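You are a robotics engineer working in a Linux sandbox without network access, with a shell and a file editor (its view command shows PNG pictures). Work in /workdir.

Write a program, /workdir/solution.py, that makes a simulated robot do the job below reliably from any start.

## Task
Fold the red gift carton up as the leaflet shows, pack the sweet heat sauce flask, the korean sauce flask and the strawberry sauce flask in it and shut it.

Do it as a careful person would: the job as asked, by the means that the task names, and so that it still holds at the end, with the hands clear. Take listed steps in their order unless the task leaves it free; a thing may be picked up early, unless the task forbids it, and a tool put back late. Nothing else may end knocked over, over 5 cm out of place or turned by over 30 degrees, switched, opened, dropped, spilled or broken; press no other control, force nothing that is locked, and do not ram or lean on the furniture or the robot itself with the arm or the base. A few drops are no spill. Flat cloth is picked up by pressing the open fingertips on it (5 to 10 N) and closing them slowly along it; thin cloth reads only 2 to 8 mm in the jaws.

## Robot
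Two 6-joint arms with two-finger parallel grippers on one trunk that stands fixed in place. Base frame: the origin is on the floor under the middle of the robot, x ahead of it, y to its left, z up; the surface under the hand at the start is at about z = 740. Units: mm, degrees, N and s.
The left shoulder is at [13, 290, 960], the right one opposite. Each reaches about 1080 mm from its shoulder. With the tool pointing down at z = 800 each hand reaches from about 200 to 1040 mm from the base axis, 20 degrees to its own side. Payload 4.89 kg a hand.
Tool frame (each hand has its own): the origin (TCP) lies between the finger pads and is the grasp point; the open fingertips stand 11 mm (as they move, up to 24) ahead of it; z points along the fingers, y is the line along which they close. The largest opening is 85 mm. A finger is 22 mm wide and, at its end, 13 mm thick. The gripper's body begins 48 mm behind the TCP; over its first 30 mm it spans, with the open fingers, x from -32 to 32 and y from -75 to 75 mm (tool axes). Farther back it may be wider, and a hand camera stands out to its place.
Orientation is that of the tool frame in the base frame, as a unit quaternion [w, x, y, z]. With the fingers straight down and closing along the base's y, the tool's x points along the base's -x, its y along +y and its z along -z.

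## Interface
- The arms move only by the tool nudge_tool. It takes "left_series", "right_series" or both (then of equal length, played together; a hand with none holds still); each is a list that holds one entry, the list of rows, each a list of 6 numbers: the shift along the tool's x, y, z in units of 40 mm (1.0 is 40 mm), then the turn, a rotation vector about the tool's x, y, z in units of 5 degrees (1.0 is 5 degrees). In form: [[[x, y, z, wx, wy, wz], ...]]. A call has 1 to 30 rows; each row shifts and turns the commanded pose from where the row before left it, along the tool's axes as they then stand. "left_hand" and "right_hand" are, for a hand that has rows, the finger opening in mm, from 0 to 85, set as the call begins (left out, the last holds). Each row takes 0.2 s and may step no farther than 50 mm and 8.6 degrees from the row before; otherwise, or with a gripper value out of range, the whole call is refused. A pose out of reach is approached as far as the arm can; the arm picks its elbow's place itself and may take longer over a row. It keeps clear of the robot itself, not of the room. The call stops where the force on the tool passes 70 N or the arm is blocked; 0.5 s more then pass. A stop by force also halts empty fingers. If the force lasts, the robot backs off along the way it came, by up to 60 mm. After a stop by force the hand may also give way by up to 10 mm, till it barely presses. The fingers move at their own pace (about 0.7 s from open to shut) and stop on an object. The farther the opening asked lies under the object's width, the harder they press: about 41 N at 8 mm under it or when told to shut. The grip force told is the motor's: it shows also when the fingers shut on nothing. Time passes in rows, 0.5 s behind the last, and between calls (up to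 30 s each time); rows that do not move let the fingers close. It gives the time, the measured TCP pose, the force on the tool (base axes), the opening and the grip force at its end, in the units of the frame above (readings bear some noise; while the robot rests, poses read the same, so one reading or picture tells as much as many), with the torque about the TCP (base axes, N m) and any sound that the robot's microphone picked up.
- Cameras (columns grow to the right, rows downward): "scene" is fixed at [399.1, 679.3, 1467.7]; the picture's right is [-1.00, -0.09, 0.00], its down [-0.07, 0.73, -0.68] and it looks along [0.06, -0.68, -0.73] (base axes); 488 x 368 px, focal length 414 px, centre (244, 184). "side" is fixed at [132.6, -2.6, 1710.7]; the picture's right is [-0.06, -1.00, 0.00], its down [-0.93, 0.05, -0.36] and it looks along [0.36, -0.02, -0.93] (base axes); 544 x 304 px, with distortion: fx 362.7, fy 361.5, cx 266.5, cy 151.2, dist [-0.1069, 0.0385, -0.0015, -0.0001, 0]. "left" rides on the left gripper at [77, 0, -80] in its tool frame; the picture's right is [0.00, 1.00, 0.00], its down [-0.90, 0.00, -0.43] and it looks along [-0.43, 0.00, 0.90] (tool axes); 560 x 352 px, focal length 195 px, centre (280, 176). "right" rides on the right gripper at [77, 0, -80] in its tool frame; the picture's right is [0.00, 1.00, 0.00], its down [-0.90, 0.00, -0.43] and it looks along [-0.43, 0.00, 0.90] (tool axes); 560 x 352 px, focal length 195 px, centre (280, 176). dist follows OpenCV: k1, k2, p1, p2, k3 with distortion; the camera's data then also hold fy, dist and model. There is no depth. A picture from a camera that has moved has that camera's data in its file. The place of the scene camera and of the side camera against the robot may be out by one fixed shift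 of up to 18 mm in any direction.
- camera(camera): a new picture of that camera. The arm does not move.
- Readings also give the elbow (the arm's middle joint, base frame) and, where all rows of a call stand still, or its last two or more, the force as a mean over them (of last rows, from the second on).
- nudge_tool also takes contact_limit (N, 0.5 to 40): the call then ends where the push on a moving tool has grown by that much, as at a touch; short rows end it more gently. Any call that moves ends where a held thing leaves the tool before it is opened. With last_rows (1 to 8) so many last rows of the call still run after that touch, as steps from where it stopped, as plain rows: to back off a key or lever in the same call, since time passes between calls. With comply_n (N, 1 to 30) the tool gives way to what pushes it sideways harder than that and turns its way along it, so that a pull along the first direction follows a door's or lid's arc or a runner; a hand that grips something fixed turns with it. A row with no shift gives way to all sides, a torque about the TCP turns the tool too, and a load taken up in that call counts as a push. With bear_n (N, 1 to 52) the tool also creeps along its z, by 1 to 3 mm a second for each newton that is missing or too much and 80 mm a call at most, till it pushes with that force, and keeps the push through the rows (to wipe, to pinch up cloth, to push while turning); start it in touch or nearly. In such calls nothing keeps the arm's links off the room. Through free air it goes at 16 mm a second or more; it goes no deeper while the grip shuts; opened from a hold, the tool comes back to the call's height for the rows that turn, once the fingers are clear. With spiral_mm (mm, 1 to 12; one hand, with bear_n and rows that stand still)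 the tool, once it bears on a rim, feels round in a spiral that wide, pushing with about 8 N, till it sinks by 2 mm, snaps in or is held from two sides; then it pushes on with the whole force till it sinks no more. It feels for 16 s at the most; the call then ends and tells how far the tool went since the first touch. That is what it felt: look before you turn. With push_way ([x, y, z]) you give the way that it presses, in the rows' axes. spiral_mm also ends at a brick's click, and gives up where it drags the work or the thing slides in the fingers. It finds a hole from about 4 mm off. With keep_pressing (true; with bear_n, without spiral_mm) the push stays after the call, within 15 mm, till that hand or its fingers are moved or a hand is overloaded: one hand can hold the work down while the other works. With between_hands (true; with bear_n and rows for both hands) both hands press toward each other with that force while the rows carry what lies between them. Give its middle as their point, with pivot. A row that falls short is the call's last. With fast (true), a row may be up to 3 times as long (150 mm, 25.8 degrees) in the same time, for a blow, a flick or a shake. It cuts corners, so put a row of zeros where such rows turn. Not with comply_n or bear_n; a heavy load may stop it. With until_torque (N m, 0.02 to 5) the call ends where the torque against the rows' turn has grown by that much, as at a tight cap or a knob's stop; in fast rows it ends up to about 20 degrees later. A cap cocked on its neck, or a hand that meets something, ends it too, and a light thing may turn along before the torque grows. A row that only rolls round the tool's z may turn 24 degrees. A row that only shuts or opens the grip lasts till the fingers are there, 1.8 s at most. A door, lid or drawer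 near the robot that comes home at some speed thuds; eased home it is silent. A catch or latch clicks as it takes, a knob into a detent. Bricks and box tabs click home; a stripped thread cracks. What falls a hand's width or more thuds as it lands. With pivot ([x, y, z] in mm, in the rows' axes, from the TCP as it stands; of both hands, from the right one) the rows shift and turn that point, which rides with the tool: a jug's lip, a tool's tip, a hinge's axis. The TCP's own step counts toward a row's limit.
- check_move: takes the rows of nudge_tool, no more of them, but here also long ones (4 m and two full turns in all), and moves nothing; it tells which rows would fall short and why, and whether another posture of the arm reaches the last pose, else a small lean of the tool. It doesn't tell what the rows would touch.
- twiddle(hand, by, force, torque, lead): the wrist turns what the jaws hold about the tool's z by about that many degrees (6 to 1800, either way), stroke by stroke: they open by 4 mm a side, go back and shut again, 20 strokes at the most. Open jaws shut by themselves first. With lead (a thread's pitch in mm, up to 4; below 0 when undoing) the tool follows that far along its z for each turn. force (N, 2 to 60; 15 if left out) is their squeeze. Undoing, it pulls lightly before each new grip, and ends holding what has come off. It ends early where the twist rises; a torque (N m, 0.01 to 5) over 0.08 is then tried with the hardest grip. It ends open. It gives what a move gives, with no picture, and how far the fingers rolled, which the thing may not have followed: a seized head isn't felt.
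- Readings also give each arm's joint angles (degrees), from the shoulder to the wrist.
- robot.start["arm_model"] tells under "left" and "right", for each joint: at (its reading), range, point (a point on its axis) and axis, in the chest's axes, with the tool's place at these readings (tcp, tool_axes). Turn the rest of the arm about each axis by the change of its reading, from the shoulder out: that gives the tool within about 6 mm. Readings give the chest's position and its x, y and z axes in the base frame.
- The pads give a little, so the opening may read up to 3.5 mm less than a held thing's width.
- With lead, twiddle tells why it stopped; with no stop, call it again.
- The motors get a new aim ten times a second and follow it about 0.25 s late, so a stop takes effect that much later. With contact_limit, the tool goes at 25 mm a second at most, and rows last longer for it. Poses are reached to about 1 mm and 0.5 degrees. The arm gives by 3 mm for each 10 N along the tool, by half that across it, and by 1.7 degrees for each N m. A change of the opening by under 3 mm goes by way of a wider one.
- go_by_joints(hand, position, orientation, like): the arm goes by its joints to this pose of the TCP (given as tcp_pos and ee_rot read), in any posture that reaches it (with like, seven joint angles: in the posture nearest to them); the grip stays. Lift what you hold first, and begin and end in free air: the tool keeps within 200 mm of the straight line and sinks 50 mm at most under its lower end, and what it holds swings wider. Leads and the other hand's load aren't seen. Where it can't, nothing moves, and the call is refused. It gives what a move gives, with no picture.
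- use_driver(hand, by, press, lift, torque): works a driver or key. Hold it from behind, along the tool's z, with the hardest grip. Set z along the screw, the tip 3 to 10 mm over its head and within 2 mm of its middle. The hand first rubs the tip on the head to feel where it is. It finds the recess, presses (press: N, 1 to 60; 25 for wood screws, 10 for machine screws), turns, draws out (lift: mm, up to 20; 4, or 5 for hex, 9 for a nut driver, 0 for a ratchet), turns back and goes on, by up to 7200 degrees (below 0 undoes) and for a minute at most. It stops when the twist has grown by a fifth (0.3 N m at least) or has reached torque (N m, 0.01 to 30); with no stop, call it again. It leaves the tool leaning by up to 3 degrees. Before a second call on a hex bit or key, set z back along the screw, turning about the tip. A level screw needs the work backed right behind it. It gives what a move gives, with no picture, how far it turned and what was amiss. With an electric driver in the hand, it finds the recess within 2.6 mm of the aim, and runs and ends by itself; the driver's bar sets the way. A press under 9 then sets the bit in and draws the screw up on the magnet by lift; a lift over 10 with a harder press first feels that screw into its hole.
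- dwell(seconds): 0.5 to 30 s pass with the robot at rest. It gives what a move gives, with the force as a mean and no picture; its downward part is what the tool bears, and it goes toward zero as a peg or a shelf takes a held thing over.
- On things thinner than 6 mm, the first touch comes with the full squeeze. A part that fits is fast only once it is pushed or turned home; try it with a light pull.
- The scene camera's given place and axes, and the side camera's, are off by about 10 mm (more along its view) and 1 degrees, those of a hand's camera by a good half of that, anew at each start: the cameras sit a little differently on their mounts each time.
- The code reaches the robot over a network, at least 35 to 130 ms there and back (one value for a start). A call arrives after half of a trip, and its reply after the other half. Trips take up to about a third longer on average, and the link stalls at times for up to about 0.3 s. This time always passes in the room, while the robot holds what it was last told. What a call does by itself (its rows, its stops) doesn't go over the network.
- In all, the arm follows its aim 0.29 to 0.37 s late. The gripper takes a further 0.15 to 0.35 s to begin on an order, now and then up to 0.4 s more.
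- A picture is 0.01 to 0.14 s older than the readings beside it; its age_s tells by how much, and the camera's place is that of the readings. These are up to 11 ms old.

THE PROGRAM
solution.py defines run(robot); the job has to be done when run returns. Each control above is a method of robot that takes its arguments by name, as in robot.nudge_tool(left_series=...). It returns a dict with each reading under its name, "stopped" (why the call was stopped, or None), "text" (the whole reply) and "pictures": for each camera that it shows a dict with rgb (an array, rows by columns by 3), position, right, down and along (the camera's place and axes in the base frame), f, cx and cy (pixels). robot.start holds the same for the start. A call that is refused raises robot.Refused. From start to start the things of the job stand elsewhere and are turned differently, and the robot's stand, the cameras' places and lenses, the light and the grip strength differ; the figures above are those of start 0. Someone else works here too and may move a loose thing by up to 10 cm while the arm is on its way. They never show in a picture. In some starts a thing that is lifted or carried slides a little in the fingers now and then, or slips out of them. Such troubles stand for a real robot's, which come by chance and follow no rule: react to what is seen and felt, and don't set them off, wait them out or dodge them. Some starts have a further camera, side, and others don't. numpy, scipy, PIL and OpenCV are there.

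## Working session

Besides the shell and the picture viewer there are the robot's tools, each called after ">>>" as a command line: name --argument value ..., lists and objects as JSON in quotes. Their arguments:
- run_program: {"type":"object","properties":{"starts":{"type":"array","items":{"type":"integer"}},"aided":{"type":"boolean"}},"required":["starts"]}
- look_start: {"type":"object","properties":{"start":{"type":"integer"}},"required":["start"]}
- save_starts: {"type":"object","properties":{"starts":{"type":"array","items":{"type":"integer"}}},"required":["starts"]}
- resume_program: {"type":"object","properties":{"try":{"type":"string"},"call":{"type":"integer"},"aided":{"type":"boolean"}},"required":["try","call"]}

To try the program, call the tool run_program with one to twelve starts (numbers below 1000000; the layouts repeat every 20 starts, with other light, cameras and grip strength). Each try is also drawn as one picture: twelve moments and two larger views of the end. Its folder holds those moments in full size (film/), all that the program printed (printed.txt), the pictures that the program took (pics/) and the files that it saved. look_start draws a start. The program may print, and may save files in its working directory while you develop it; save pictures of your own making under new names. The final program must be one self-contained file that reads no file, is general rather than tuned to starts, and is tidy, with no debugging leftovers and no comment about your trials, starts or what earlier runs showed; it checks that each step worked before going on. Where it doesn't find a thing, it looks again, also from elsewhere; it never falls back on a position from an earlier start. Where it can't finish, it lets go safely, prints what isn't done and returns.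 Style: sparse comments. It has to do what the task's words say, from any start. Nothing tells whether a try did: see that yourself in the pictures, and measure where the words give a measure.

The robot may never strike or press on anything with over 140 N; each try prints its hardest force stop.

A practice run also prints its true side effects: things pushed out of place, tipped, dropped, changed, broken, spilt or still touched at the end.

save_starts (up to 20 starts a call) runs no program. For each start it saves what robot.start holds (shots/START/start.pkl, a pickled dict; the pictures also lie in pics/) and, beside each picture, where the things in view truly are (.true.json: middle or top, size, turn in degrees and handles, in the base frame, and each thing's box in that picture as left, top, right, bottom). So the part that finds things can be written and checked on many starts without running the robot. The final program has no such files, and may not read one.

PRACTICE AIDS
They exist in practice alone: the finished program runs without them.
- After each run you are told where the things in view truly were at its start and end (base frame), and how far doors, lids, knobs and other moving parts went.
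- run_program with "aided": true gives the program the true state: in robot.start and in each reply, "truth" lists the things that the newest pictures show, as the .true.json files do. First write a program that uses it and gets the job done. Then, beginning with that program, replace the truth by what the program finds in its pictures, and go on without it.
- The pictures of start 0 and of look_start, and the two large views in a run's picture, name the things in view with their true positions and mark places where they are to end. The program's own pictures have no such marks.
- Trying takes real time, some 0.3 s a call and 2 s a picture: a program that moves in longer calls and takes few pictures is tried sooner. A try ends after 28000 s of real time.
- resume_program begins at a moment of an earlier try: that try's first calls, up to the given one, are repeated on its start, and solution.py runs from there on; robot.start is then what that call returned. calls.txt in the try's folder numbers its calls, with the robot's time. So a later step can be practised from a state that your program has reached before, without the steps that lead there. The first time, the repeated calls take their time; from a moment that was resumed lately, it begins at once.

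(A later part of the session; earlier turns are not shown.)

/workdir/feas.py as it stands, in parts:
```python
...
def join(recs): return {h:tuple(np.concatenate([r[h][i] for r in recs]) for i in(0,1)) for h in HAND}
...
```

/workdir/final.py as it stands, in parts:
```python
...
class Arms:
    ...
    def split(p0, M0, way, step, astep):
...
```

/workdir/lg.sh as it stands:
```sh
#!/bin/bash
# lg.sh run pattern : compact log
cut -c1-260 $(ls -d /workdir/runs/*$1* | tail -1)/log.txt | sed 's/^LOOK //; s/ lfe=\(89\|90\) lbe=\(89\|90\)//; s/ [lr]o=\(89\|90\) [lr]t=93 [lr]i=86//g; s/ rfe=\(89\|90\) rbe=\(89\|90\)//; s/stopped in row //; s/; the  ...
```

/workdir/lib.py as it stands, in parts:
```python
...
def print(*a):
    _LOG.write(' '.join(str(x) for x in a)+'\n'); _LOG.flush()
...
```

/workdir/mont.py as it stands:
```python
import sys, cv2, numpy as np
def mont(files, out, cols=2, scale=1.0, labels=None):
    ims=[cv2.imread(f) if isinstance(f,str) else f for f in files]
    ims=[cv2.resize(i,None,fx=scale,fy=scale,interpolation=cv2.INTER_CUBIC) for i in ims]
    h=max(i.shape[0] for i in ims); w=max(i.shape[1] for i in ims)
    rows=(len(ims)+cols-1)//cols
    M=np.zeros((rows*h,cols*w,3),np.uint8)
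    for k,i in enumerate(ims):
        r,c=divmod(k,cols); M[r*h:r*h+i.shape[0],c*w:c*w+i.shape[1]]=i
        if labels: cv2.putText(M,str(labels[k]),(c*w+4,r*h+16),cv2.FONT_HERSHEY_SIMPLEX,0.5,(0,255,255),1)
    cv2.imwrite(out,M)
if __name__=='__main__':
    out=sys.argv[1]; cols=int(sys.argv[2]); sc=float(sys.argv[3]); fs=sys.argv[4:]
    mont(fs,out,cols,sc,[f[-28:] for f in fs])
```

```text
truly, at the end (base frame, mm): red gift carton middle [533.0, 236.0, 741.0], turned -90.0 degrees; sweet heat sauce flask middle [527.0, 232.0, 751.0], turned -91.0 degrees; red gift carton inside top [537.0, 236.0, 743.0], turned -90.0 degrees; korean sauce flask middle [527.0, 232.0, 768.0], turned -90.0 degrees; strawberry sauce flask middle [530.0, 235.0, 785.0], turned -90.0 degrees; red gift carton left wall top middle [533.0, 316.0, 812.0], turned to 91.1 degrees (shut 90.0, open 0.0); red gift carton right wall top middle [534.0, 155.0, 812.0], turned to 91.8 degrees (shut 90.0, open 0.0); red gift carton left lid wing middle [535.0, 306.0, 784.0], turned to 93.3 degrees (shut 90.0, open 0.0); red gift carton left outer wall middle [533.0, 319.0, 777.0], turned to 89.6 degrees (shut 90.0, open 0.0); red gift carton right outer wall middle [534.0, 152.0, 777.0], turned to 89.6 degrees (shut 90.0, open 0.0); red gift carton right lid wing middle [536.0, 165.0, 784.0], turned to 94.0 degrees (shut 90.0, open 0.0); red gift carton left inner wall middle [533.0, 312.0, 778.0], turned to 88.3 degrees (shut 90.0, open 0.0); red gift carton right front ear middle [503.0, 155.0, 777.0], turned to 89.4 degrees (shut 90.0, open 0.0); red gift carton right inner wall middle [534.0, 159.0, 778.0], turned to 87.6 degrees (shut 90.0, open 0.0); red gift carton left front ear middle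 [502.0, 315.0, 777.0], turned to 89.4 degrees (shut 90.0, open 0.0); red gift carton left back ear middle [561.0, 316.0, 775.0], turned to 89.5 degrees (shut 90.0, open 0.0)
truly, parts that move: red gift carton back wall turns from 90 (shut) to 0 (open) degrees: -0 at the start, -0.1 to 166.2 on the way, 84.3 at the end; red gift carton left back ear turns from 90 (shut) to 0 (open) degrees: 0 at the start, -78.8 to 147 on the way, 89.5 at the end; red gift carton left lid wing turns from 90 (shut) to 0 (open) degrees: 0 at the start, 0 to 164.3 on the way, 93.3 at the end; red gift carton lid turns from 90 (shut) to 0 (open) degrees: -0 at the start, -87.3 to 91.6 on the way, 91.5 at the end; red gift carton left outer wall turns from 90 (shut) to 0 (open) degrees: 0 at the start, -0.6 to 90.4 on the way, 89.6 at the end; red gift carton left wall top turns from 90 (shut) to 0 (open) degrees: -0 at the start, -0 to 94.5 on the way, 91.1 at the end; red gift carton right back ear turns from 90 (shut) to 0 (open) degrees: 0 at the start, -78.8 to 145.4 on the way, 89.5 at the end; red gift carton left inner wall turns from 90 (shut) to 0 (open) degrees: -0 at the start, -0 to 135.5 on the way, 88.3 at the end
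The carton is folded, packed and shut.

start 418: the program ran to its end; ended at 685 s after 410 calls; force stops 0; side effects: none; picture: runs/056_start418/film.png
truly, at the start (base frame, mm): red gift carton middle [575.0, 229.0, 741.0], turned -63.0 degrees; sweet heat sauce flask middle [484.0, -228.0, 752.0], turned -56.0 degrees; red gift carton inside top [578.0, 231.0, 743.0], turned -63.0 degrees; korean sauce flask middle [554.0, -185.0, 752.0], turned -63.0 degrees; strawberry sauce flask middle [624.0, -142.0, 752.0], turned -57.0 degrees; red gift carton lid middle [729.0, 308.0, 741.0], turned to -0.0 degrees (shut 90.0, open 0.0); red gift carton back wall middle [653.0, 269.0, 741.0], turned to -0.0 degrees (shut 90.0, open 0.0); red gift carton tuck flap middle [801.0, 345.0, 741.0], turned to -0.0 degrees (shut 90.0, open 0.0); red gift carton left lid wing middle [683.0, 395.0, 741.0], turned to 0.0 degrees (shut 90.0, open 0.0); red gift carton right lid wing middle [772.0, 220.0, 741.0], turned to 0.0 degrees (shut 90.0, open 0.0); red gift carton left back ear middle [604.0, 360.0, 741.0], turned to 0.0 degrees (shut 90.0, open 0.0); red gift carton right back ear middle [698.0, 177.0, 741.0], turned to 0.0 degrees (shut 90.0, open 0.0); cream flask tray middle [553.0, -183.0, 747.0], turned -59.0 degrees; gift carton leaflet middle [833.0, -113.0, 873.0], turned -94.0 degrees; red gift carton left outer wall middle [521.0, 335.0, 741.0], turned to 0.0 degrees (shut 90.0, open 0.0); red gift carton right outer wall middle [629.0, 123.0, 741.0], turned to 0.0 degrees (shut 90.0, open 0.0)
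truly, at the end (base frame, mm): red gift carton middle [530.0, 239.0, 741.0], turned -88.0 degrees; sweet heat sauce flask middle [527.0, 234.0, 751.0], turned -88.0 degrees; red gift carton inside top [534.0, 239.0, 743.0], turned -88.0 degrees; korean sauce flask middle [523.0, 236.0, 768.0], turned -91.0 degrees; strawberry sauce flask middle [527.0, 234.0, 785.0], turned -90.0 degrees; red gift carton right wall top middle [532.0, 159.0, 812.0], turned to 91.2 degrees (shut 90.0, open 0.0); red gift carton left wall top middle [528.0, 319.0, 813.0], turned to 89.3 degrees (shut 90.0, open 0.0); red gift carton right outer wall middle [532.0, 155.0, 777.0], turned to 89.6 degrees (shut 90.0, open 0.0); red gift carton right lid wing middle [534.0, 168.0, 784.0], turned to 93.0 degrees (shut 90.0, open 0.0); red gift carton right front ear middle [500.0, 158.0, 778.0], turned to 89.4 degrees (shut 90.0, open 0.0); red gift carton left outer wall middle [528.0, 322.0, 777.0], turned to 89.6 degrees (shut 90.0, open 0.0); red gift carton left lid wing middle [530.0, 309.0, 784.0], turned to 94.6 degrees (shut 90.0, open 0.0); red gift carton right inner wall middle [532.0, 162.0, 778.0], turned to 88.3 degrees (shut 90.0, open 0.0); red gift carton left inner wall middle [528.0, 315.0, 778.0], turned to 90.1 degrees (shut 90.0, open 0.0); red gift carton left front ear middle [495.0, 318.0, 778.0], turned to 89.4 degrees (shut 90.0, open 0.0); red gift carton right back ear middle [560.0, 159.0, 775.0], turned to 89.5 degrees (shut 90.0, open 0.0)
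truly, parts that move: red gift carton lid turns from 90 (shut) to 0 (open) degrees: -0 at the start, -86.6 to 91.6 on the way, 91.5 at the end; red gift carton back wall turns from 90 (shut) to 0 (open) degrees: -0 at the start, -0 to 166.4 on the way, 84 at the end; red gift carton tuck flap turns from 90 (shut) to 0 (open) degrees: -0 at the start, -17.2 to 114 on the way, 88 at the end; red gift carton left lid wing turns from 90 (shut) to 0 (open) degrees: 0 at the start, 0 to 167 on the way, 94.6 at the end; red gift carton right lid wing turns from 90 (shut) to 0 (open) degrees: 0 at the start, 0 to 163.8 on the way, 93 at the end; red gift carton left back ear turns from 90 (shut) to 0 (open) degrees: 0 at the start, -78.7 to 148.8 on the way, 89.5 at the end; red gift carton right back ear turns from 90 (shut) to 0 (open) degrees: 0 at the start, -78.7 to 153.8 on the way, 89.5 at the end; red gift carton left outer wall turns from 90 (shut) to 0 (open) degrees: 0 at the start, -3.6 to 90.4 on the way, 89.6 at the end
The carton is folded, packed and shut.

start 419: the program ran to its end; ended at 666 s after 411 calls; force stops 1, the hardest at 70 N; side effects: none; picture: runs/056_start419/film.png
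truly, at the start (base frame, mm): red gift carton middle [464.0, 153.0, 741.0], turned -31.0 degrees; sweet heat sauce flask middle [646.0, -111.0, 752.0], turned 97.0 degrees; red gift carton inside top [466.0, 157.0, 743.0], turned -31.0 degrees; korean sauce flask middle [565.0, -116.0, 752.0], turned 90.0 degrees; strawberry sauce flask middle [483.0, -122.0, 752.0], turned 96.0 degrees; red gift carton lid middle [551.0, 302.0, 741.0], turned to -0.0 degrees (shut 90.0, open 0.0); red gift carton tuck flap middle [593.0, 372.0, 741.0], turned to -0.0 degrees (shut 90.0, open 0.0); red gift carton right lid wing middle [635.0, 251.0, 741.0], turned to 0.0 degrees (shut 90.0, open 0.0); red gift carton back wall middle [508.0, 228.0, 741.0], turned to -0.0 degrees (shut 90.0, open 0.0); red gift carton left lid wing middle [467.0, 351.0, 741.0], turned to 0.0 degrees (shut 90.0, open 0.0); red gift carton right back ear middle [596.0, 175.0, 741.0], turned to 0.0 degrees (shut 90.0, open 0.0); gift carton leaflet middle [824.0, -151.0, 873.0], turned -92.0 degrees; red gift carton left back ear middle [419.0, 279.0, 741.0], turned to 0.0 degrees (shut 90.0, open 0.0); cream flask tray middle [565.0, -119.0, 747.0], turned 94.0 degrees; red gift carton right outer wall middle [566.0, 93.0, 741.0], turned to 0.0 degrees (shut 90.0, open 0.0); red gift carton left outer wall middle [361.0, 214.0, 741.0], turned to -0.0 degrees (shut 90.0, open 0.0)
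truly, at the end (base frame, mm): red gift carton middle [533.0, 237.0, 741.0], turned -88.0 degrees; sweet heat sauce flask middle [532.0, 236.0, 751.0], turned 96.0 degrees; korean sauce flask middle [529.0, 236.0, 768.0], turned 94.0 degrees; strawberry sauce flask middle [530.0, 237.0, 785.0], turned 92.0 degrees; red gift carton left wall top middle [530.0, 317.0, 813.0], turned to 90.3 degrees (shut 90.0, open 0.0); red gift carton right wall top middle [536.0, 157.0, 812.0], turned to 91.8 degrees (shut 90.0, open 0.0); red gift carton left outer wall middle [530.0, 320.0, 777.0], turned to 89.6 degrees (shut 90.0, open 0.0); red gift carton right outer wall middle [536.0, 153.0, 777.0], turned to 89.6 degrees (shut 90.0, open 0.0); red gift carton right lid wing middle [538.0, 167.0, 784.0], turned to 94.8 degrees (shut 90.0, open 0.0); red gift carton left lid wing middle [533.0, 307.0, 784.0], turned to 95.1 degrees (shut 90.0, open 0.0); red gift carton left front ear middle [499.0, 316.0, 777.0], turned to 89.4 degrees (shut 90.0, open 0.0); red gift carton right front ear middle [504.0, 156.0, 777.0], turned to 89.4 degrees (shut 90.0, open 0.0); red gift carton left inner wall middle [531.0, 313.0, 778.0], turned to 89.2 degrees (shut 90.0, open 0.0); red gift carton right inner wall middle [536.0, 160.0, 778.0], turned to 87.6 degrees (shut 90.0, open 0.0); red gift carton left back ear middle [559.0, 318.0, 775.0], turned to 89.5 degrees (shut 90.0, open 0.0); red gift carton right back ear middle [564.0, 158.0, 775.0], turned to 89.5 degrees (shut 90.0, open 0.0)
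truly, parts that move: red gift carton lid turns from 90 (shut) to 0 (open) degrees: -0 at the start, -87.5 to 91.6 on the way, 91.5 at the end; red gift carton tuck flap turns from 90 (shut) to 0 (open) degrees: -0 at the start, -16.1 to 112.8 on the way, 88 at the end; red gift carton right lid wing turns from 90 (shut) to 0 (open) degrees: 0 at the start, 0 to 167.3 on the way, 94.8 at the end; red gift carton back wall turns from 90 (shut) to 0 (open) degrees: -0 at the start, -0.1 to 166.3 on the way, 84.1 at the end; red gift carton left lid wing turns from 90 (shut) to 0 (open) degrees: 0 at the start, 0 to 168.1 on the way, 95.1 at the end; red gift carton right back ear turns from 90 (shut) to 0 (open) degrees: 0 at the start, -78.8 to 148 on the way, 89.5 at the end; red gift carton left back ear turns from 90 (shut) to 0 (open) degrees: 0 at the start, -78.7 to 147.6 on the way, 89.5 at the end; red gift carton right outer wall turns from 90 (shut) to 0 (open) degrees: 0 at the start, -3 to 94.1 on the way, 89.6 at the end
The carton is folded, packed and shut.

start 423: the program ran to its end; ended at 755 s after 417 calls; force stops 1, the hardest at 70 N; side effects: none; picture: runs/056_start423/film.png
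truly, at the start (base frame, mm): red gift carton middle [487.0, 181.0, 741.0], turned -56.0 degrees; sweet heat sauce flask middle [422.0, -279.0, 752.0], turned -51.0 degrees; red gift carton inside top [490.0, 183.0, 743.0], turned -56.0 degrees; korean sauce flask middle [488.0, -230.0, 752.0], turned -58.0 degrees; strawberry sauce flask middle [554.0, -181.0, 752.0], turned -52.0 degrees; gift carton leaflet middle [775.0, -157.0, 873.0], turned -91.0 degrees; red gift carton right lid wing middle [684.0, 194.0, 741.0], turned to 0.0 degrees (shut 90.0, open 0.0); red gift carton right back ear middle [615.0, 142.0, 741.0], turned to 0.0 degrees (shut 90.0, open 0.0); red gift carton lid middle [630.0, 276.0, 741.0], turned to -0.0 degrees (shut 90.0, open 0.0); red gift carton back wall middle [559.0, 229.0, 741.0], turned to -0.0 degrees (shut 90.0, open 0.0); red gift carton right outer wall middle [552.0, 81.0, 741.0], turned to 0.0 degrees (shut 90.0, open 0.0); red gift carton tuck flap middle [698.0, 321.0, 741.0], turned to -0.0 degrees (shut 90.0, open 0.0); red gift carton right wall top middle [574.0, 49.0, 741.0], turned to -0.0 degrees (shut 90.0, open 0.0); red gift carton right inner wall middle [595.0, 17.0, 741.0], turned to -0.0 degrees (shut 90.0, open 0.0); red gift carton left lid wing middle [575.0, 357.0, 741.0], turned to 0.0 degrees (shut 90.0, open 0.0); red gift carton left back ear middle [501.0, 313.0, 741.0], turned to 0.0 degrees (shut 90.0, open 0.0)
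truly, at the end (base frame, mm): red gift carton middle [530.0, 233.0, 741.0], turned -86.0 degrees; sweet heat sauce flask middle [524.0, 229.0, 751.0], turned -87.0 degrees; red gift carton inside top [534.0, 233.0, 743.0], turned -86.0 degrees; korean sauce flask middle [524.0, 230.0, 768.0], turned -86.0 degrees; strawberry sauce flask middle [528.0, 229.0, 785.0], turned -86.0 degrees; red gift carton left wall top middle [524.0, 313.0, 813.0], turned to 89.1 degrees (shut 90.0, open 0.0); red gift carton right wall top middle [536.0, 153.0, 812.0], turned to 90.4 degrees (shut 90.0, open 0.0); red gift carton left outer wall middle [524.0, 317.0, 777.0], turned to 89.6 degrees (shut 90.0, open 0.0); red gift carton left lid wing middle [527.0, 303.0, 784.0], turned to 95.6 degrees (shut 90.0, open 0.0); red gift carton right outer wall middle [536.0, 150.0, 777.0], turned to 89.6 degrees (shut 90.0, open 0.0); red gift carton right lid wing middle [537.0, 164.0, 784.0], turned to 94.8 degrees (shut 90.0, open 0.0); red gift carton left front ear middle [492.0, 311.0, 778.0], turned to 89.4 degrees (shut 90.0, open 0.0); red gift carton left inner wall middle [524.0, 309.0, 778.0], turned to 90.3 degrees (shut 90.0, open 0.0); red gift carton right front ear middle [504.0, 151.0, 778.0], turned to 89.4 degrees (shut 90.0, open 0.0); red gift carton right inner wall middle [535.0, 157.0, 778.0], turned to 89.0 degrees (shut 90.0, open 0.0); red gift carton left back ear middle [552.0, 315.0, 775.0], turned to 89.5 degrees (shut 90.0, open 0.0)
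truly, parts that move: red gift carton right lid wing turns from 90 (shut) to 0 (open) degrees: 0 at the start, 0 to 166.6 on the way, 94.8 at the end; red gift carton right back ear turns from 90 (shut) to 0 (open) degrees: 0 at the start, -78.8 to 146.5 on the way, 89.5 at the end; red gift carton lid turns from 90 (shut) to 0 (open) degrees: -0 at the start, -85.2 to 91.6 on the way, 91.5 at the end; red gift carton back wall turns from 90 (shut) to 0 (open) degrees: -0 at the start, -0 to 166 on the way, 83.9 at the end; red gift carton right outer wall turns from 90 (shut) to 0 (open) degrees: 0 at the start, -9.3 to 93.1 on the way, 89.6 at the end; red gift carton tuck flap turns from 90 (shut) to 0 (open) degrees: -0 at the start, -16.8 to 113.2 on the way, 88 at the end; red gift carton right wall top turns from 90 (shut) to 0 (open) degrees: -0 at the start, -0 to 92.8 on the way, 90.4 at the end; red gift carton right inner wall turns from 90 (shut) to 0 (open) degrees: -0 at the start, -0.1 to 133.8 on the way, 89 at the end
The carton is folded, packed and shut.

start 430: the program ran to its end; ended at 735 s after 424 calls; force stops 0; side effects: none; picture: runs/056_start430/film.png
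truly, at the start (base frame, mm): red gift carton middle [353.0, 234.0, 741.0], turned -86.0 degrees; sweet heat sauce flask middle [360.0, -201.0, 752.0], turned -129.0 degrees; red gift carton inside top [357.0, 234.0, 743.0], turned -86.0 degrees; korean sauce flask middle [421.0, -256.0, 752.0], turned -136.0 degrees; strawberry sauce flask middle [482.0, -311.0, 752.0], turned -130.0 degrees; gift carton leaflet middle [712.0, -159.0, 873.0], turned -92.0 degrees; red gift carton tuck flap middle [607.0, 251.0, 741.0], turned to -0.0 degrees (shut 90.0, open 0.0); red gift carton left lid wing middle [518.0, 343.0, 741.0], turned to 0.0 degrees (shut 90.0, open 0.0); red gift carton lid middle [526.0, 245.0, 741.0], turned to -0.0 degrees (shut 90.0, open 0.0); cream flask tray middle [423.0, -254.0, 747.0], turned -132.0 degrees; red gift carton right lid wing middle [531.0, 147.0, 741.0], turned to 0.0 degrees (shut 90.0, open 0.0); red gift carton back wall middle [440.0, 240.0, 741.0], turned to -0.0 degrees (shut 90.0, open 0.0); red gift carton left back ear middle [432.0, 342.0, 741.0], turned to 0.0 degrees (shut 90.0, open 0.0); red gift carton right back ear middle [446.0, 137.0, 741.0], turned to 0.0 degrees (shut 90.0, open 0.0); green napkin middle [714.0, 591.0, 755.0]; red gift carton left outer wall middle [346.0, 353.0, 741.0], turned to 0.0 degrees (shut 90.0, open 0.0)
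truly, at the end (base frame, mm): red gift carton middle [533.0, 236.0, 741.0], turned -89.0 degrees; sweet heat sauce flask middle [530.0, 233.0, 751.0], turned -88.0 degrees; red gift carton inside top [537.0, 237.0, 743.0], turned -89.0 degrees; korean sauce flask middle [527.0, 235.0, 768.0], turned -90.0 degrees; strawberry sauce flask middle [530.0, 237.0, 785.0], turned -89.0 degrees; red gift carton right wall top middle [534.0, 156.0, 812.0], turned to 91.7 degrees (shut 90.0, open 0.0); red gift carton left wall top middle [531.0, 317.0, 813.0], turned to 90.0 degrees (shut 90.0, open 0.0); red gift carton right outer wall middle [535.0, 153.0, 777.0], turned to 89.6 degrees (shut 90.0, open 0.0); red gift carton left outer wall middle [531.0, 320.0, 777.0], turned to 89.6 degrees (shut 90.0, open 0.0); red gift carton right lid wing middle [537.0, 167.0, 784.0], turned to 94.6 degrees (shut 90.0, open 0.0); red gift carton left lid wing middle [533.0, 306.0, 784.0], turned to 94.8 degrees (shut 90.0, open 0.0); red gift carton right front ear middle [502.0, 156.0, 778.0], turned to 89.4 degrees (shut 90.0, open 0.0); red gift carton left front ear middle [498.0, 316.0, 778.0], turned to 89.4 degrees (shut 90.0, open 0.0); red gift carton right inner wall middle [534.0, 160.0, 778.0], turned to 87.7 degrees (shut 90.0, open 0.0); red gift carton left inner wall middle [531.0, 313.0, 778.0], turned to 89.4 degrees (shut 90.0, open 0.0); red gift carton left back ear middle [559.0, 317.0, 775.0], turned to 89.5 degrees (shut 90.0, open 0.0)
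truly, parts that move: red gift carton tuck flap turns from 90 (shut) to 0 (open) degrees: -0 at the start, -16.7 to 111.9 on the way, 88 at the end; red gift carton left lid wing turns from 90 (shut) to 0 (open) degrees: 0 at the start, 0 to 167 on the way, 94.8 at the end; red gift carton lid turns from 90 (shut) to 0 (open) degrees: -0 at the start, -86 to 91.6 on the way, 91.5 at the end; red gift carton right lid wing turns from 90 (shut) to 0 (open) degrees: 0 at the start, 0 to 166.6 on the way, 94.6 at the end; red gift carton back wall turns from 90 (shut) to 0 (open) degrees: -0 at the start, -0 to 166.1 on the way, 84.1 at the end; red gift carton left back ear turns from 90 (shut) to 0 (open) degrees: 0 at the start, -78.8 to 147.4 on the way, 89.5 at the end; red gift carton right back ear turns from 90 (shut) to 0 (open) degrees: 0 at the start, -78.8 to 145.8 on the way, 89.5 at the end; red gift carton left outer wall turns from 90 (shut) to 0 (open) degrees: 0 at the start, -0.2 to 90.4 on the way, 89.6 at the end
The carton is folded, packed and shut.

start 441: the program ran to its end; ended at 722 s after 418 calls; force stops 0; side effects: none; picture: runs/056_start441/film.png
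truly, at the start (base frame, mm): red gift carton middle [325.0, 329.0, 741.0], turned -74.0 degrees; sweet heat sauce flask middle [464.0, -120.0, 752.0], turned 74.0 degrees; red gift carton inside top [328.0, 330.0, 743.0], turned -74.0 degrees; korean sauce flask middle [387.0, -93.0, 752.0], turned 67.0 degrees; strawberry sauce flask middle [309.0, -66.0, 752.0], turned 73.0 degrees; gift carton leaflet middle [717.0, -50.0, 873.0], turned -93.0 degrees; red gift carton lid middle [490.0, 376.0, 741.0], turned to -0.0 degrees (shut 90.0, open 0.0); red gift carton back wall middle [408.0, 353.0, 741.0], turned to -0.0 degrees (shut 90.0, open 0.0); red gift carton left lid wing middle [463.0, 470.0, 741.0], turned to 0.0 degrees (shut 90.0, open 0.0); red gift carton left back ear middle [379.0, 451.0, 741.0], turned to 0.0 degrees (shut 90.0, open 0.0); red gift carton tuck flap middle [569.0, 398.0, 741.0], turned to -0.0 degrees (shut 90.0, open 0.0); red gift carton right lid wing middle [516.0, 281.0, 741.0], turned to 0.0 degrees (shut 90.0, open 0.0); red gift carton right back ear middle [435.0, 253.0, 741.0], turned to 0.0 degrees (shut 90.0, open 0.0); red gift carton left outer wall middle [292.0, 444.0, 741.0], turned to 0.0 degrees (shut 90.0, open 0.0); red gift carton left wall top middle [282.0, 481.0, 741.0], turned to -0.0 degrees (shut 90.0, open 0.0); red gift carton right outer wall middle [357.0, 215.0, 741.0], turned to 0.0 degrees (shut 90.0, open 0.0)
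truly, at the end (base frame, mm): red gift carton middle [538.0, 239.0, 741.0], turned -92.0 degrees; sweet heat sauce flask middle [534.0, 237.0, 751.0], turned 88.0 degrees; red gift carton inside top [542.0, 239.0, 743.0], turned -92.0 degrees; korean sauce flask middle [533.0, 236.0, 768.0], turned 90.0 degrees; strawberry sauce flask middle [537.0, 236.0, 785.0], turned 88.0 degrees; red gift carton left wall top middle [540.0, 319.0, 813.0], turned to 90.1 degrees (shut 90.0, open 0.0); red gift carton right wall top middle [535.0, 159.0, 812.0], turned to 91.5 degrees (shut 90.0, open 0.0); red gift carton left outer wall middle [540.0, 322.0, 777.0], turned to 89.6 degrees (shut 90.0, open 0.0); red gift carton left lid wing middle [542.0, 309.0, 784.0], turned to 94.5 degrees (shut 90.0, open 0.0); red gift carton left front ear middle [509.0, 320.0, 777.0], turned to 89.4 degrees (shut 90.0, open 0.0); red gift carton left inner wall middle [540.0, 315.0, 778.0], turned to 89.4 degrees (shut 90.0, open 0.0); red gift carton left back ear middle [568.0, 318.0, 775.0], turned to 89.5 degrees (shut 90.0, open 0.0); red gift carton right outer wall middle [535.0, 155.0, 777.0], turned to 89.6 degrees (shut 90.0, open 0.0); red gift carton right lid wing middle [538.0, 169.0, 784.0], turned to 94.0 degrees (shut 90.0, open 0.0); red gift carton right front ear middle [504.0, 160.0, 777.0], turned to 89.4 degrees (shut 90.0, open 0.0); red gift carton right inner wall middle [535.0, 162.0, 778.0], turned to 87.9 degrees (shut 90.0, open 0.0)
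truly, parts that move: red gift carton lid turns from 90 (shut) to 0 (open) degrees: -0 at the start, -87.5 to 91.6 on the way, 91.5 at the end; red gift carton back wall turns from 90 (shut) to 0 (open) degrees: -0 at the start, -0 to 166.3 on the way, 91.1 at the end; red gift carton left lid wing turns from 90 (shut) to 0 (open) degrees: 0 at the start, 0 to 166.7 on the way, 94.5 at the end; red gift carton left back ear turns from 90 (shut) to 0 (open) degrees: 0 at the start, -78.8 to 148.6 on the way, 89.5 at the end; red gift carton tuck flap turns from 90 (shut) to 0 (open) degrees: -0 at the start, -17.7 to 113.4 on the way, 88 at the end; red gift carton right lid wing turns from 90 (shut) to 0 (open) degrees: 0 at the start, 0 to 165.5 on the way, 94 at the end; red gift carton right back ear turns from 90 (shut) to 0 (open) degrees: 0 at the start, -78.8 to 148.7 on the way, 89.5 at the end; red gift carton left outer wall turns from 90 (shut) to 0 (open) degrees: 0 at the start, -0.2 to 90.4 on the way, 89.6 at the end
The carton is folded, packed and shut.

start 447: the program ran to its end; ended at 705 s after 425 calls; force stops 0; side effects: none; picture: runs/056_start447/film.png
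truly, at the start (base frame, mm): red gift carton middle [403.0, 247.0, 741.0], turned -81.0 degrees; sweet heat sauce flask middle [509.0, -207.0, 752.0], turned 54.0 degrees; red gift carton inside top [407.0, 248.0, 743.0], turned -81.0 degrees; korean sauce flask middle [445.0, -155.0, 752.0], turned 47.0 degrees; strawberry sauce flask middle [381.0, -103.0, 752.0], turned 53.0 degrees; red gift carton back wall middle [489.0, 260.0, 741.0], turned to -0.0 degrees (shut 90.0, open 0.0); gift carton leaflet middle [716.0, -97.0, 873.0], turned -89.0 degrees; red gift carton lid middle [573.0, 274.0, 741.0], turned to -0.0 degrees (shut 90.0, open 0.0); red gift carton right back ear middle [503.0, 159.0, 741.0], turned to 0.0 degrees (shut 90.0, open 0.0); red gift carton right lid wing middle [587.0, 176.0, 741.0], turned to 0.0 degrees (shut 90.0, open 0.0); red gift carton left back ear middle [471.0, 362.0, 741.0], turned to 0.0 degrees (shut 90.0, open 0.0); red gift carton right outer wall middle [421.0, 129.0, 741.0], turned to 0.0 degrees (shut 90.0, open 0.0); red gift carton left lid wing middle [557.0, 370.0, 741.0], turned to 0.0 degrees (shut 90.0, open 0.0); red gift carton tuck flap middle [654.0, 286.0, 741.0], turned to -0.0 degrees (shut 90.0, open 0.0); red gift carton right wall top middle [427.0, 91.0, 741.0], turned to -0.0 degrees (shut 90.0, open 0.0); red gift carton left outer wall middle [384.0, 365.0, 741.0], turned to 0.0 degrees (shut 90.0, open 0.0)
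truly, at the end (base frame, mm): red gift carton middle [536.0, 237.0, 741.0], turned -90.0 degrees; sweet heat sauce flask middle [535.0, 238.0, 751.0], turned 90.0 degrees; red gift carton inside top [540.0, 237.0, 743.0], turned -90.0 degrees; korean sauce flask middle [532.0, 234.0, 768.0], turned 93.0 degrees; strawberry sauce flask middle [536.0, 236.0, 785.0], turned 90.0 degrees; red gift carton left wall top middle [537.0, 317.0, 812.0], turned to 93.0 degrees (shut 90.0, open 0.0); red gift carton right wall top middle [536.0, 157.0, 812.0], turned to 92.5 degrees (shut 90.0, open 0.0); red gift carton left outer wall middle [537.0, 321.0, 777.0], turned to 89.6 degrees (shut 90.0, open 0.0); red gift carton left lid wing middle [539.0, 307.0, 784.0], turned to 95.4 degrees (shut 90.0, open 0.0); red gift carton right outer wall middle [536.0, 154.0, 777.0], turned to 89.6 degrees (shut 90.0, open 0.0); red gift carton right lid wing middle [538.0, 168.0, 784.0], turned to 96.0 degrees (shut 90.0, open 0.0); red gift carton left front ear middle [506.0, 317.0, 777.0], turned to 89.4 degrees (shut 90.0, open 0.0); red gift carton left inner wall middle [537.0, 313.0, 778.0], turned to 86.4 degrees (shut 90.0, open 0.0); red gift carton right front ear middle [505.0, 157.0, 777.0], turned to 89.4 degrees (shut 90.0, open 0.0); red gift carton right inner wall middle [536.0, 161.0, 778.0], turned to 86.9 degrees (shut 90.0, open 0.0); red gift carton left back ear middle [565.0, 317.0, 775.0], turned to 89.5 degrees (shut 90.0, open 0.0)
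truly, parts that move: red gift carton back wall turns from 90 (shut) to 0 (open) degrees: -0 at the start, -0 to 166.2 on the way, 91.1 at the end; red gift carton lid turns from 90 (shut) to 0 (open) degrees: -0 at the start, -87 to 91.6 on the way, 91.5 at the end; red gift carton right back ear turns from 90 (shut) to 0 (open) degrees: 0 at the start, -78.8 to 146.9 on the way, 89.5 at the end; red gift carton right lid wing turns from 90 (shut) to 0 (open) degrees: 0 at the start, 0 to 169.2 on the way, 96 at the end; red gift carton left back ear turns from 90 (shut) to 0 (open) degrees: 0 at the start, -78.8 to 148.5 on the way, 89.5 at the end; red gift carton right outer wall turns from 90 (shut) to 0 (open) degrees: 0 at the start, -2.2 to 93.6 on the way, 89.6 at the end; red gift carton left lid wing turns from 90 (shut) to 0 (open) degrees: 0 at the start, 0 to 168.4 on the way, 95.4 at the end; red gift carton tuck flap turns from 90 (shut) to 0 (open) degrees: -0 at the start, -16.5 to 114.2 on the way, 88 at the end
The carton is folded, packed and shut.
```

```bash
cd /workdir; ls runs/056_start417 runs/056_start417/film; grep -v 'nudge_tool$\|camera$' runs/056_start417/calls.txt | head; python3 - <<'E'
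import glob,cv2,numpy as np
from mont import mont
ims=[];lab=[]
for d in sorted(glob.glob('runs/056_*')):
    f=sorted(glob.glob(d+'/pics/*_right.png'))[-1]; im=cv2.imread(f); ims.append(cv2.resize(im,None,fx=.8,fy=.8)); lab.append(d[-3:])
mont(ims,'v/a.png',4,1,lab)
E
```

```text
runs/056_start417:
calls.txt
film
film.png
pics
printed.txt
solution.py

runs/056_start417/film:
00_0s.png
01_38s.png
02_62s.png
03_97s.png
04_124s.png
05_181s.png
06_227s.png
07_317s.png
08_395s.png
09_546s.png
10_643s.png
11_722s.png
```

View /workdir/v/a.png

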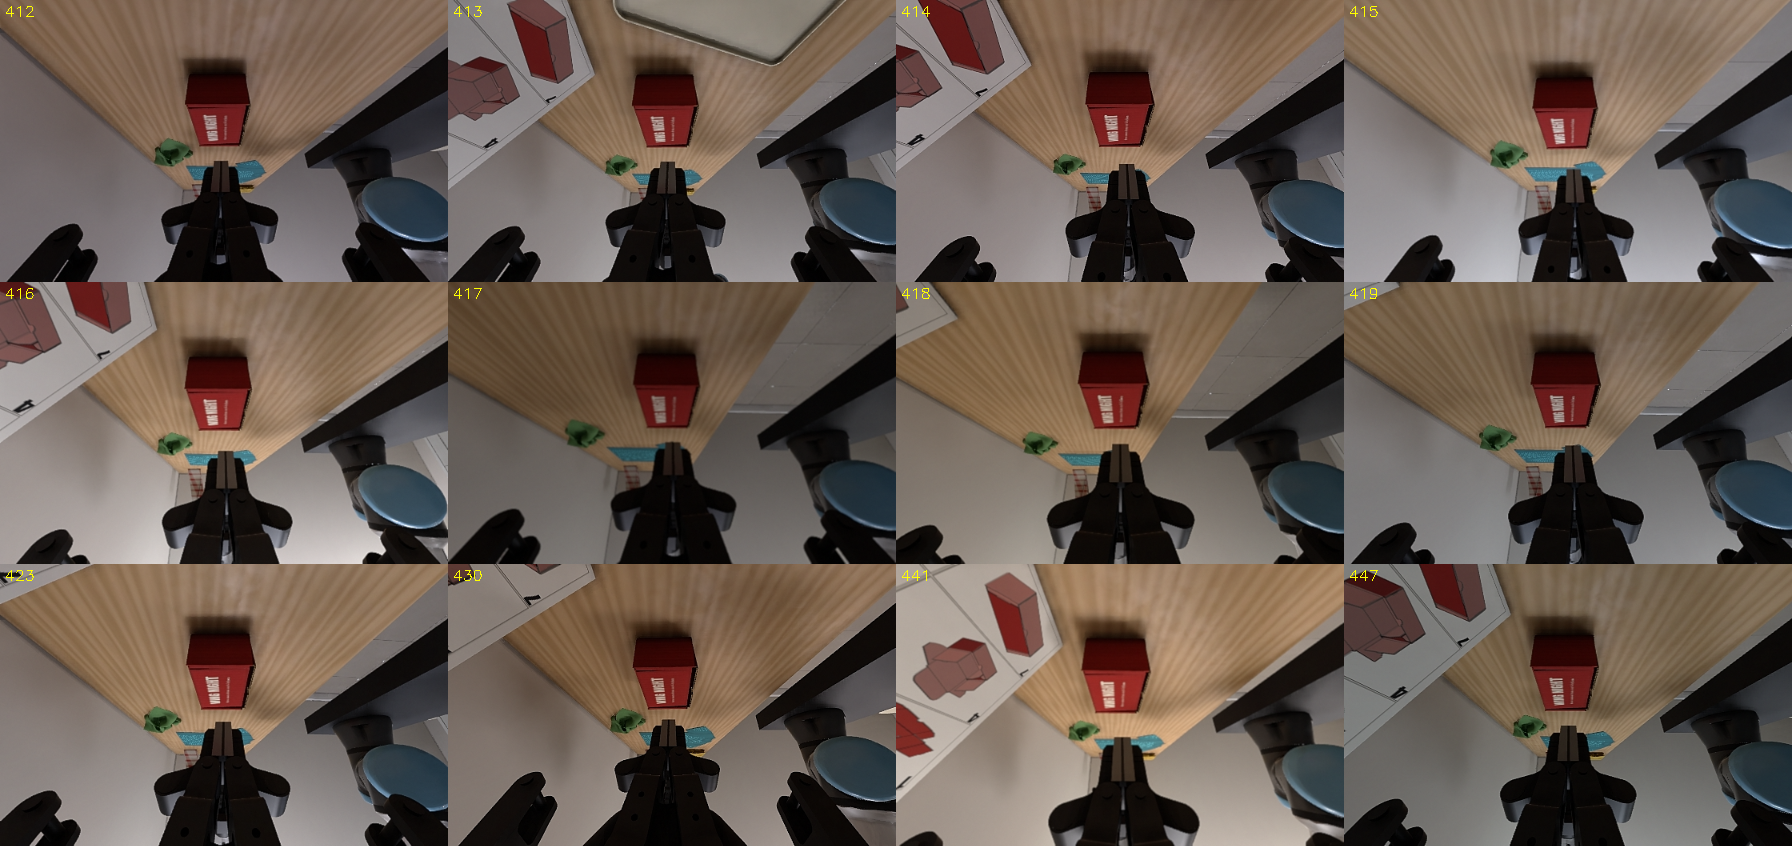

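View /workdir/runs/056_start417/film.png

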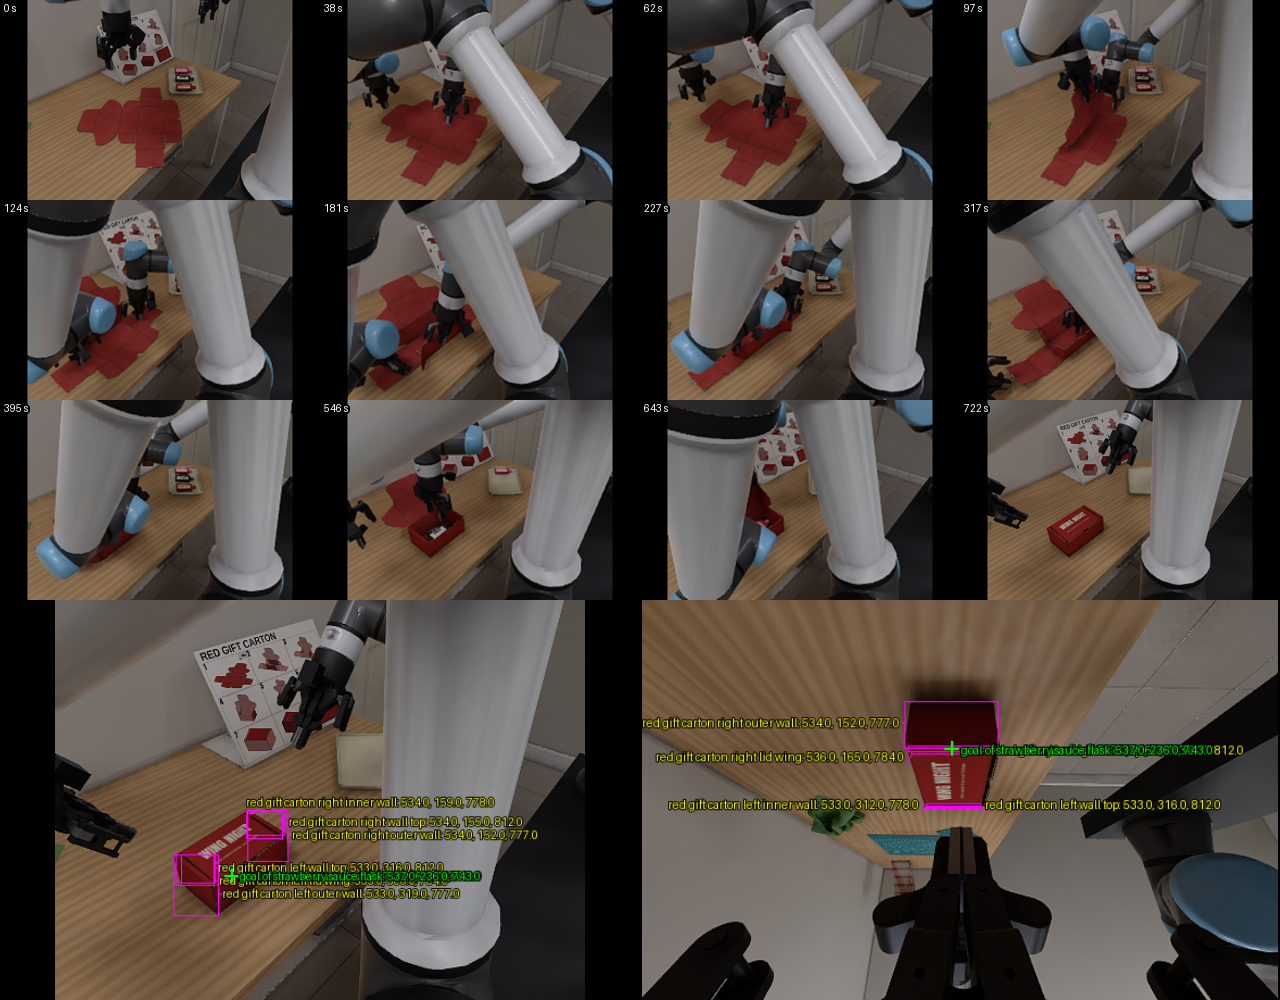

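```bash
cd /workdir; for f in runs/04[89]*/log.txt runs/05[0-5]*/log.txt; do grep -A1 'STOP' $f | grep -v 'left the tool' | grep -A1 STOP | cut -c1-200 | sed "s|^|${f:5:12} |"; done | head -40; python3 - <<'E'
import glob,os
for d in sorted(glob.glob('runs/056_*')):
    F=sorted(glob.glob(d+'/pics/*.png'),key=lambda f:(int(os.path.basename(f).split('_')[0]),f))
    s=''.join(os.path.basename(f).split('_')[1][0] for f in F[4:]).replace('lr','.')
    print(d[-3:],s)
E
```

```text
048_start308    STOP stopped in row 6 (right hand): the force on the tool passed its limit at 70 N (the readings are from after the stop); the commande
048_start308   front_wall:863 go r [ -27.7 -144.3    3.1] F [ 1.8 -0.6  4.5] g 0.0 other [-1.1 -1.7  8.3]
049_start309    STOP stopped in row 2 (left hand): the force on the tool passed its limit at 70 N (the readings are from after the stop); the commanded
049_start309   tuck:1010 go l [-29.5   1.8   2.4] F [-3.4 -7.4 27.2] g 0.0 other [5.1 1.8 0.3]
050_start319    STOP stopped in row 2 (left hand): the force on the tool passed its limit at 70 N (the readings are from after the stop); the commanded
050_start319   tuck:1010 go l [-29.6   2.3   2.8] F [-5.  -4.1 27.5] g 0.0 other [ 2.6  1.7 -0.1]
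051_start333    STOP stopped in row 17 (right hand): the arm was blocked (forearm on something outside); the commanded pose is now the measured one
051_start333   flap:1235 go r [ -3.1  74.  169.4] F [ 1.  -2.  -0.6] g 3.3 other [-2.   1.5  2.9]
053_start367    STOP stopped in row 4 (left hand): the force on the tool passed its limit at 70 N (the readings are from after the stop); the commanded
053_start367   tuck:1014 go l [-29.6   1.7   4.2] F [-1.  -0.4  3.4] g 0.0
054_start392    STOP stopped in row 11 (left hand): the arm was blocked (hand on something outside); the commanded pose is now the measured one
054_start392   close:1283 approach l [-10.1  74.6 228. ] F [-1.  -0.2  0.3] g 55.9 other [0.9 1.1 3. ]
054_start392 --
054_start392    STOP stopped in row 8 (left hand): the arm was blocked (hand on something outside); the commanded pose is now the measured one
054_start392   let_go:1336 play l [-10.8  87.3 245.5] F [-0.3 -0.1  0.4] g 62.2
412 .........................................rr.rr.rr...........
413 .........................................rrr.rr.rr...........
414 ...........................................rr.rr.rr...........
415 .....................................rr.rr.rr...........
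416 .......................................rr.rr.rr...........
417 .......................................rr.rr.rr...........
418 .....................................rr.rr.rr...........
419 .....................................rr.rr.rr...........
423 .....................................rr.rr.rr...........
430 .......................................rr.rr.rr...........
441 .......................................rr.rr.rr...........
447 .........................................rr.rr.rr...........
```

```bash
cd /workdir; cat kin.py; for r in 053_start367 050_start319 055_start400 055_start408; do echo == $r; ./lg.sh $r | grep -B2 -A9 -m1 ' tuck:' | cut -c1-130; done
```

```text
import numpy as np
def ik(s,p,M):
    """joint angles and capsules of arm s for a TCP pose"""
    m=np.array([1,s,1.]); B=np.array([60,-420,959.8])
    p=p*m; z=M[:,2]*m; x=M[:,0]*m; y=M[:,1]*m
    W=p-242*z-B; h=np.hypot(*W[:2])
    q1=np.arctan2(W[1],W[0])-np.arcsin(min(1,132/h))
    r=np.array([np.cos(q1),np.sin(q1),0]); t=np.array([-r[1],r[0],0]); e=np.array([0,0,1.])
    d=-np.cross(t,z); q6=np.degrees(np.arccos(z@t)); d/=np.linalg.norm(d)
    w2=W-100*d; w1=w2-127*t; a,b=w1@r,w1[2]; D=np.hypot(a,b)
    c=(D*D-425**2-392**2)/(2*425*392); q4=np.arccos(np.clip(c,-1,1))
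    q2=np.arctan2(a,b)-np.arctan2(392*np.sin(q4),425+392*np.cos(q4))
    el=425*(np.sin(q2)*r+np.cos(q2)*e)
    q5=np.degrees(q2+q4-np.arctan2(-d[2],d@r)); q7=np.degrees(np.arctan2(np.cross(-d,x)@z,-d@x))
    T=p-B
    C=dict(base=(-200*e,20*e,62),sh=(38*t,158*t,60),upper=(138*t,138*t+el,50),elbow=(el+27*t,el+147*t,55),fore=(el+6*t,w1,38),
      w1=(w1-20*t,w1+120*t,40),w2=(w2-10*d,w2+110*d,40),w3=(W-20*z,W+90*z,40),body=(T-140*z,T-85*z,40),
      knuck=(T-55*z-38*y,T-55*z+38*y,22),cam=(T-96*z+78*x,T-96*z+78*x,24),box=(T-98*z-35*x,T-98*z-35*x,22))
    C={k:((u+B)*m,(v+B)*m,rr) for k,(u,v,rr) in C.items()}
    return dict(q=np.r_[np.degrees([q1,q2,q4]),q5,q6,q7],D=D,h=h,C=C)
def seg(a,b,c,d):
    u,v,w=b-a,d-c,a-c; A,Bb,Cc,D,E=u@u+1e-9,u@v,v@v+1e-9,u@w,v@w
    s=np.clip((Bb*E-Cc*D)/(A*Cc-Bb*Bb+1e-9),0,1); t=np.clip((Bb*s+E)/Cc,0,1); s=np.clip((Bb*t-D)/A,0,1)
    return np.linalg.norm(w+s*u-t*v)
FAR=('fore','w1','w2','w3','body','knuck','cam','box')
def apart(A,B):
    return min((seg(*A['C'][i][:2],*B['C'][j][:2])-A['C'][i][2]-B['C'][j][2]+25*('sh' in(i,j)),i+'-'+j) for i in FAR+('elbow','upper','sh') for j in FAR+('elbow','upper','sh'))
def own(A):
    return min((seg(*A['C'][i][:2],*A['C'][j][:2])-A['C'][i][2]-A['C'][j][2],i+'-'+j) for i in FAR[1:] for j in('base','sh','upper'))
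def wrist(A):
    return min((seg(*A['C'][i][:2],*A['C']['fore'][:2])-A['C'][i][2]-38,i+'-fore') for i in FAR[3:])
def low(A):
    return min((min(A['C'][i][0][2],A['C'][i][1][2])-A['C'][i][2]-740,i) for i in FAR)
def deep(A):
    return max((max(A['C'][i][0][0],A['C'][i][1][0])+A['C'][i][2],i) for i in FAR+('elbow',))
== 053_start367
 inner_walls:1060 hold_down l [-29.8 -0.8 2.6] F [-2.6 -6. 27.5] g 0.0
 inner_walls:1060 hold_down l [-29.8 -0.8 2.5] F [-0.4 -6. 35.8] g 0.0
 tuck:1011 go r [61.8 0. 35.9] F [0.4 0.5 1.1] g 49.0 other [0.7 -4.3 36.3]
 tuck:1013 go r [68.7 0.6 34.3] F [-1.1 0.7 0.2] g 36.6 other [-0.3 -5.1 35.9]
 tuck:1013 go r [73.7 -0.7 34. ] F [-4.4 0.1 -0.9] g 25.3 other [0.5 -5.3 36. ]
 STOP 2 (right hand): the held thing left the tool
 tuck:1013 go l [-29.1 0. 2.5] F [-3. -5.7 27.9] g 0.0
 tuck:1013 go l [-29.1 0. 2.3] F [-2. -4.1 38.6] g 0.0
 tuck:1013 go r [76.8 -0.2 33.2] F [-4.3 0.7 -0.3] g 16.7 other [-1.3 -3.8 38.6]
 STOP 3 (right hand): the held thing left the tool
 tuck:1014 go l [-29. 1.2 2.6] F [-5.6 -7.2 31.1] g 0.0
 tuck:1014 go l [-29.1 1.2 2.6] F [-0.2 -1.8 35.8] g 0.0
== 050_start319
 inner_walls:1057 hold_down l [-29.9 1.2 2.6] F [-2.4 -5.1 26.3] g 0.0
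 inner_walls:1057 hold_down l [-29.8 1.2 2.5] F [-4.6 -5.9 35.2] g 0.0
 tuck:1008 go r [61.9 0.3 36.9] F [0.8 -0.2 1.9] g 48.8 other [-3.8 -5.1 34.7]
 tuck:1010 go r [68.6 -0.3 34. ] F [-1.2 1.1 -0.1] g 36.9 other [-4. -4.2 35.1]
 tuck:1010 go r [72.9 0.5 33.4] F [-3.8 -1.5 -0.1] g 25.6 other [-2.9 -5.1 34.8]
 STOP 2 (left hand): the force on the tool passed its limit at 70 N (the readings are from after the stop); the commanded
 tuck:1010 go l [-29.6 2.3 2.8] F [-5. -4.1 27.5] g 0.0 other [2.6 1.7 -0.1]
 tuck:1010 go l [-29.6 2.3 2.6] F [-5.3 -6. 38.6] g 0.0 other [3. 1.9 -0.1]
 tuck:1010 go r [77.2 0.7 33.2] F [-2. 2.5 0.5] g 17.5 other [-5. -6. 37.4]
 STOP 4 (right hand): the held thing left the tool
 tuck:1011 go l [-29.3 3.6 2.5] F [-4. -7.5 28.2] g 0.0
 tuck:1011 go l [-29.3 3.6 2.4] F [-6.4 -8. 36.9] g 0.0 other [1.7 2.5 0. ]
== 055_start400
 inner_walls:1063 hold_down l [-30.9 -1.7 2.7] F [-2.3 -7.5 27.5] g 0.1
 inner_walls:1063 hold_down l [-30.9 -1.6 2.5] F [-0.4 -5.8 37.6] g 0.1
 tuck:1014 go r [61.9 -0.3 37.1] F [0.2 -0.1 0.7] g 48.7 other [0.1 -6.5 38.8]
 tuck:1016 go r [69.1 0.4 33.2] F [-2.2 0.1 -0.2] g 36.4 other [-0.5 -5.6 37. ]
 STOP 2 (right hand): the held thing left the tool
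 tuck:1016 go l [-30.9 -1. 2.4] F [-2.5 -7.6 28.7] g 0.1
 tuck:1016 go l [-30.9 -0.9 2.3] F [-3.2 -6.9 36.3] g 0.1
 STOP 2 (right hand): the held thing left the tool
 tuck:1016 go l [-30.9 -0.8 2.5] F [-2.1 -7. 27.7] g 0.1
 tuck:1016 go l [-30.9 -0.8 2.4] F [-3.1 -7.5 39. ] g 0.1
 tuck:1016 go r [74.4 -0.7 33.8] F [-4.8 -2.2 0.4] g 24.5 other [-2.9 -7. 38.9]
 tuck:1016 go r [76.8 -0.7 33.6] F [-4.8 -1.9 0. ] g 17.5 other [-2. -6.1 39.3]
== 055_start408
 inner_walls:1063 hold_down l [-31.4 -0.4 2.4] F [-5.7 -6.5 27.5] g 0.0
 inner_walls:1063 hold_down l [-31.3 -0.4 2.2] F [-4.7 -5.5 37.7] g 0.0
 tuck:1014 go r [61.8 -0.1 37.1] F [0.3 0.6 1.8] g 48.6 other [-2.6 -5.9 38.2]
 tuck:1016 go r [68.9 0.2 33.5] F [-2.4 -1.7 1. ] g 36.3 other [-3.3 -5.5 37.9]
 tuck:1016 go r [74.5 0.1 34. ] F [2.4 -0.4 1.3] g 21.9 other [-4.2 -4.6 37. ]
 tuck:1016 go r [77.4 -0.4 34.5] F [-7.4 2.1 -0.6] g 16.9 other [-3.5 -5.6 38.5]
 STOP 3 (right hand): the held thing left the tool
 tuck:1017 go l [-31. 0.3 2.9] F [-1.8 -7.5 27.1] g 0.0 other [-0.1 3. -2.6]
 tuck:1017 go l [-31.1 0.3 2.7] F [-0.8 -6.8 38.1] g 0.0 other [-0.5 2.8 -2.4]
 tuck:1017 go r [77.8 19.9 26.3] F [-1.5 -2.6 3.9] g 16.8 other [-2. -3.7 37.4]
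 bear:1025 go r [76.9 21.3 13.3] F [-1.7 -1.3 11.7] g 19.9 other [-1.9 -3.1 36.8]
 bear:1025 go r [77. 21.4 13.4] F [-0.4 -3.2 19.5] g 19.6 other [-1.9 -2.4 36.3]
```

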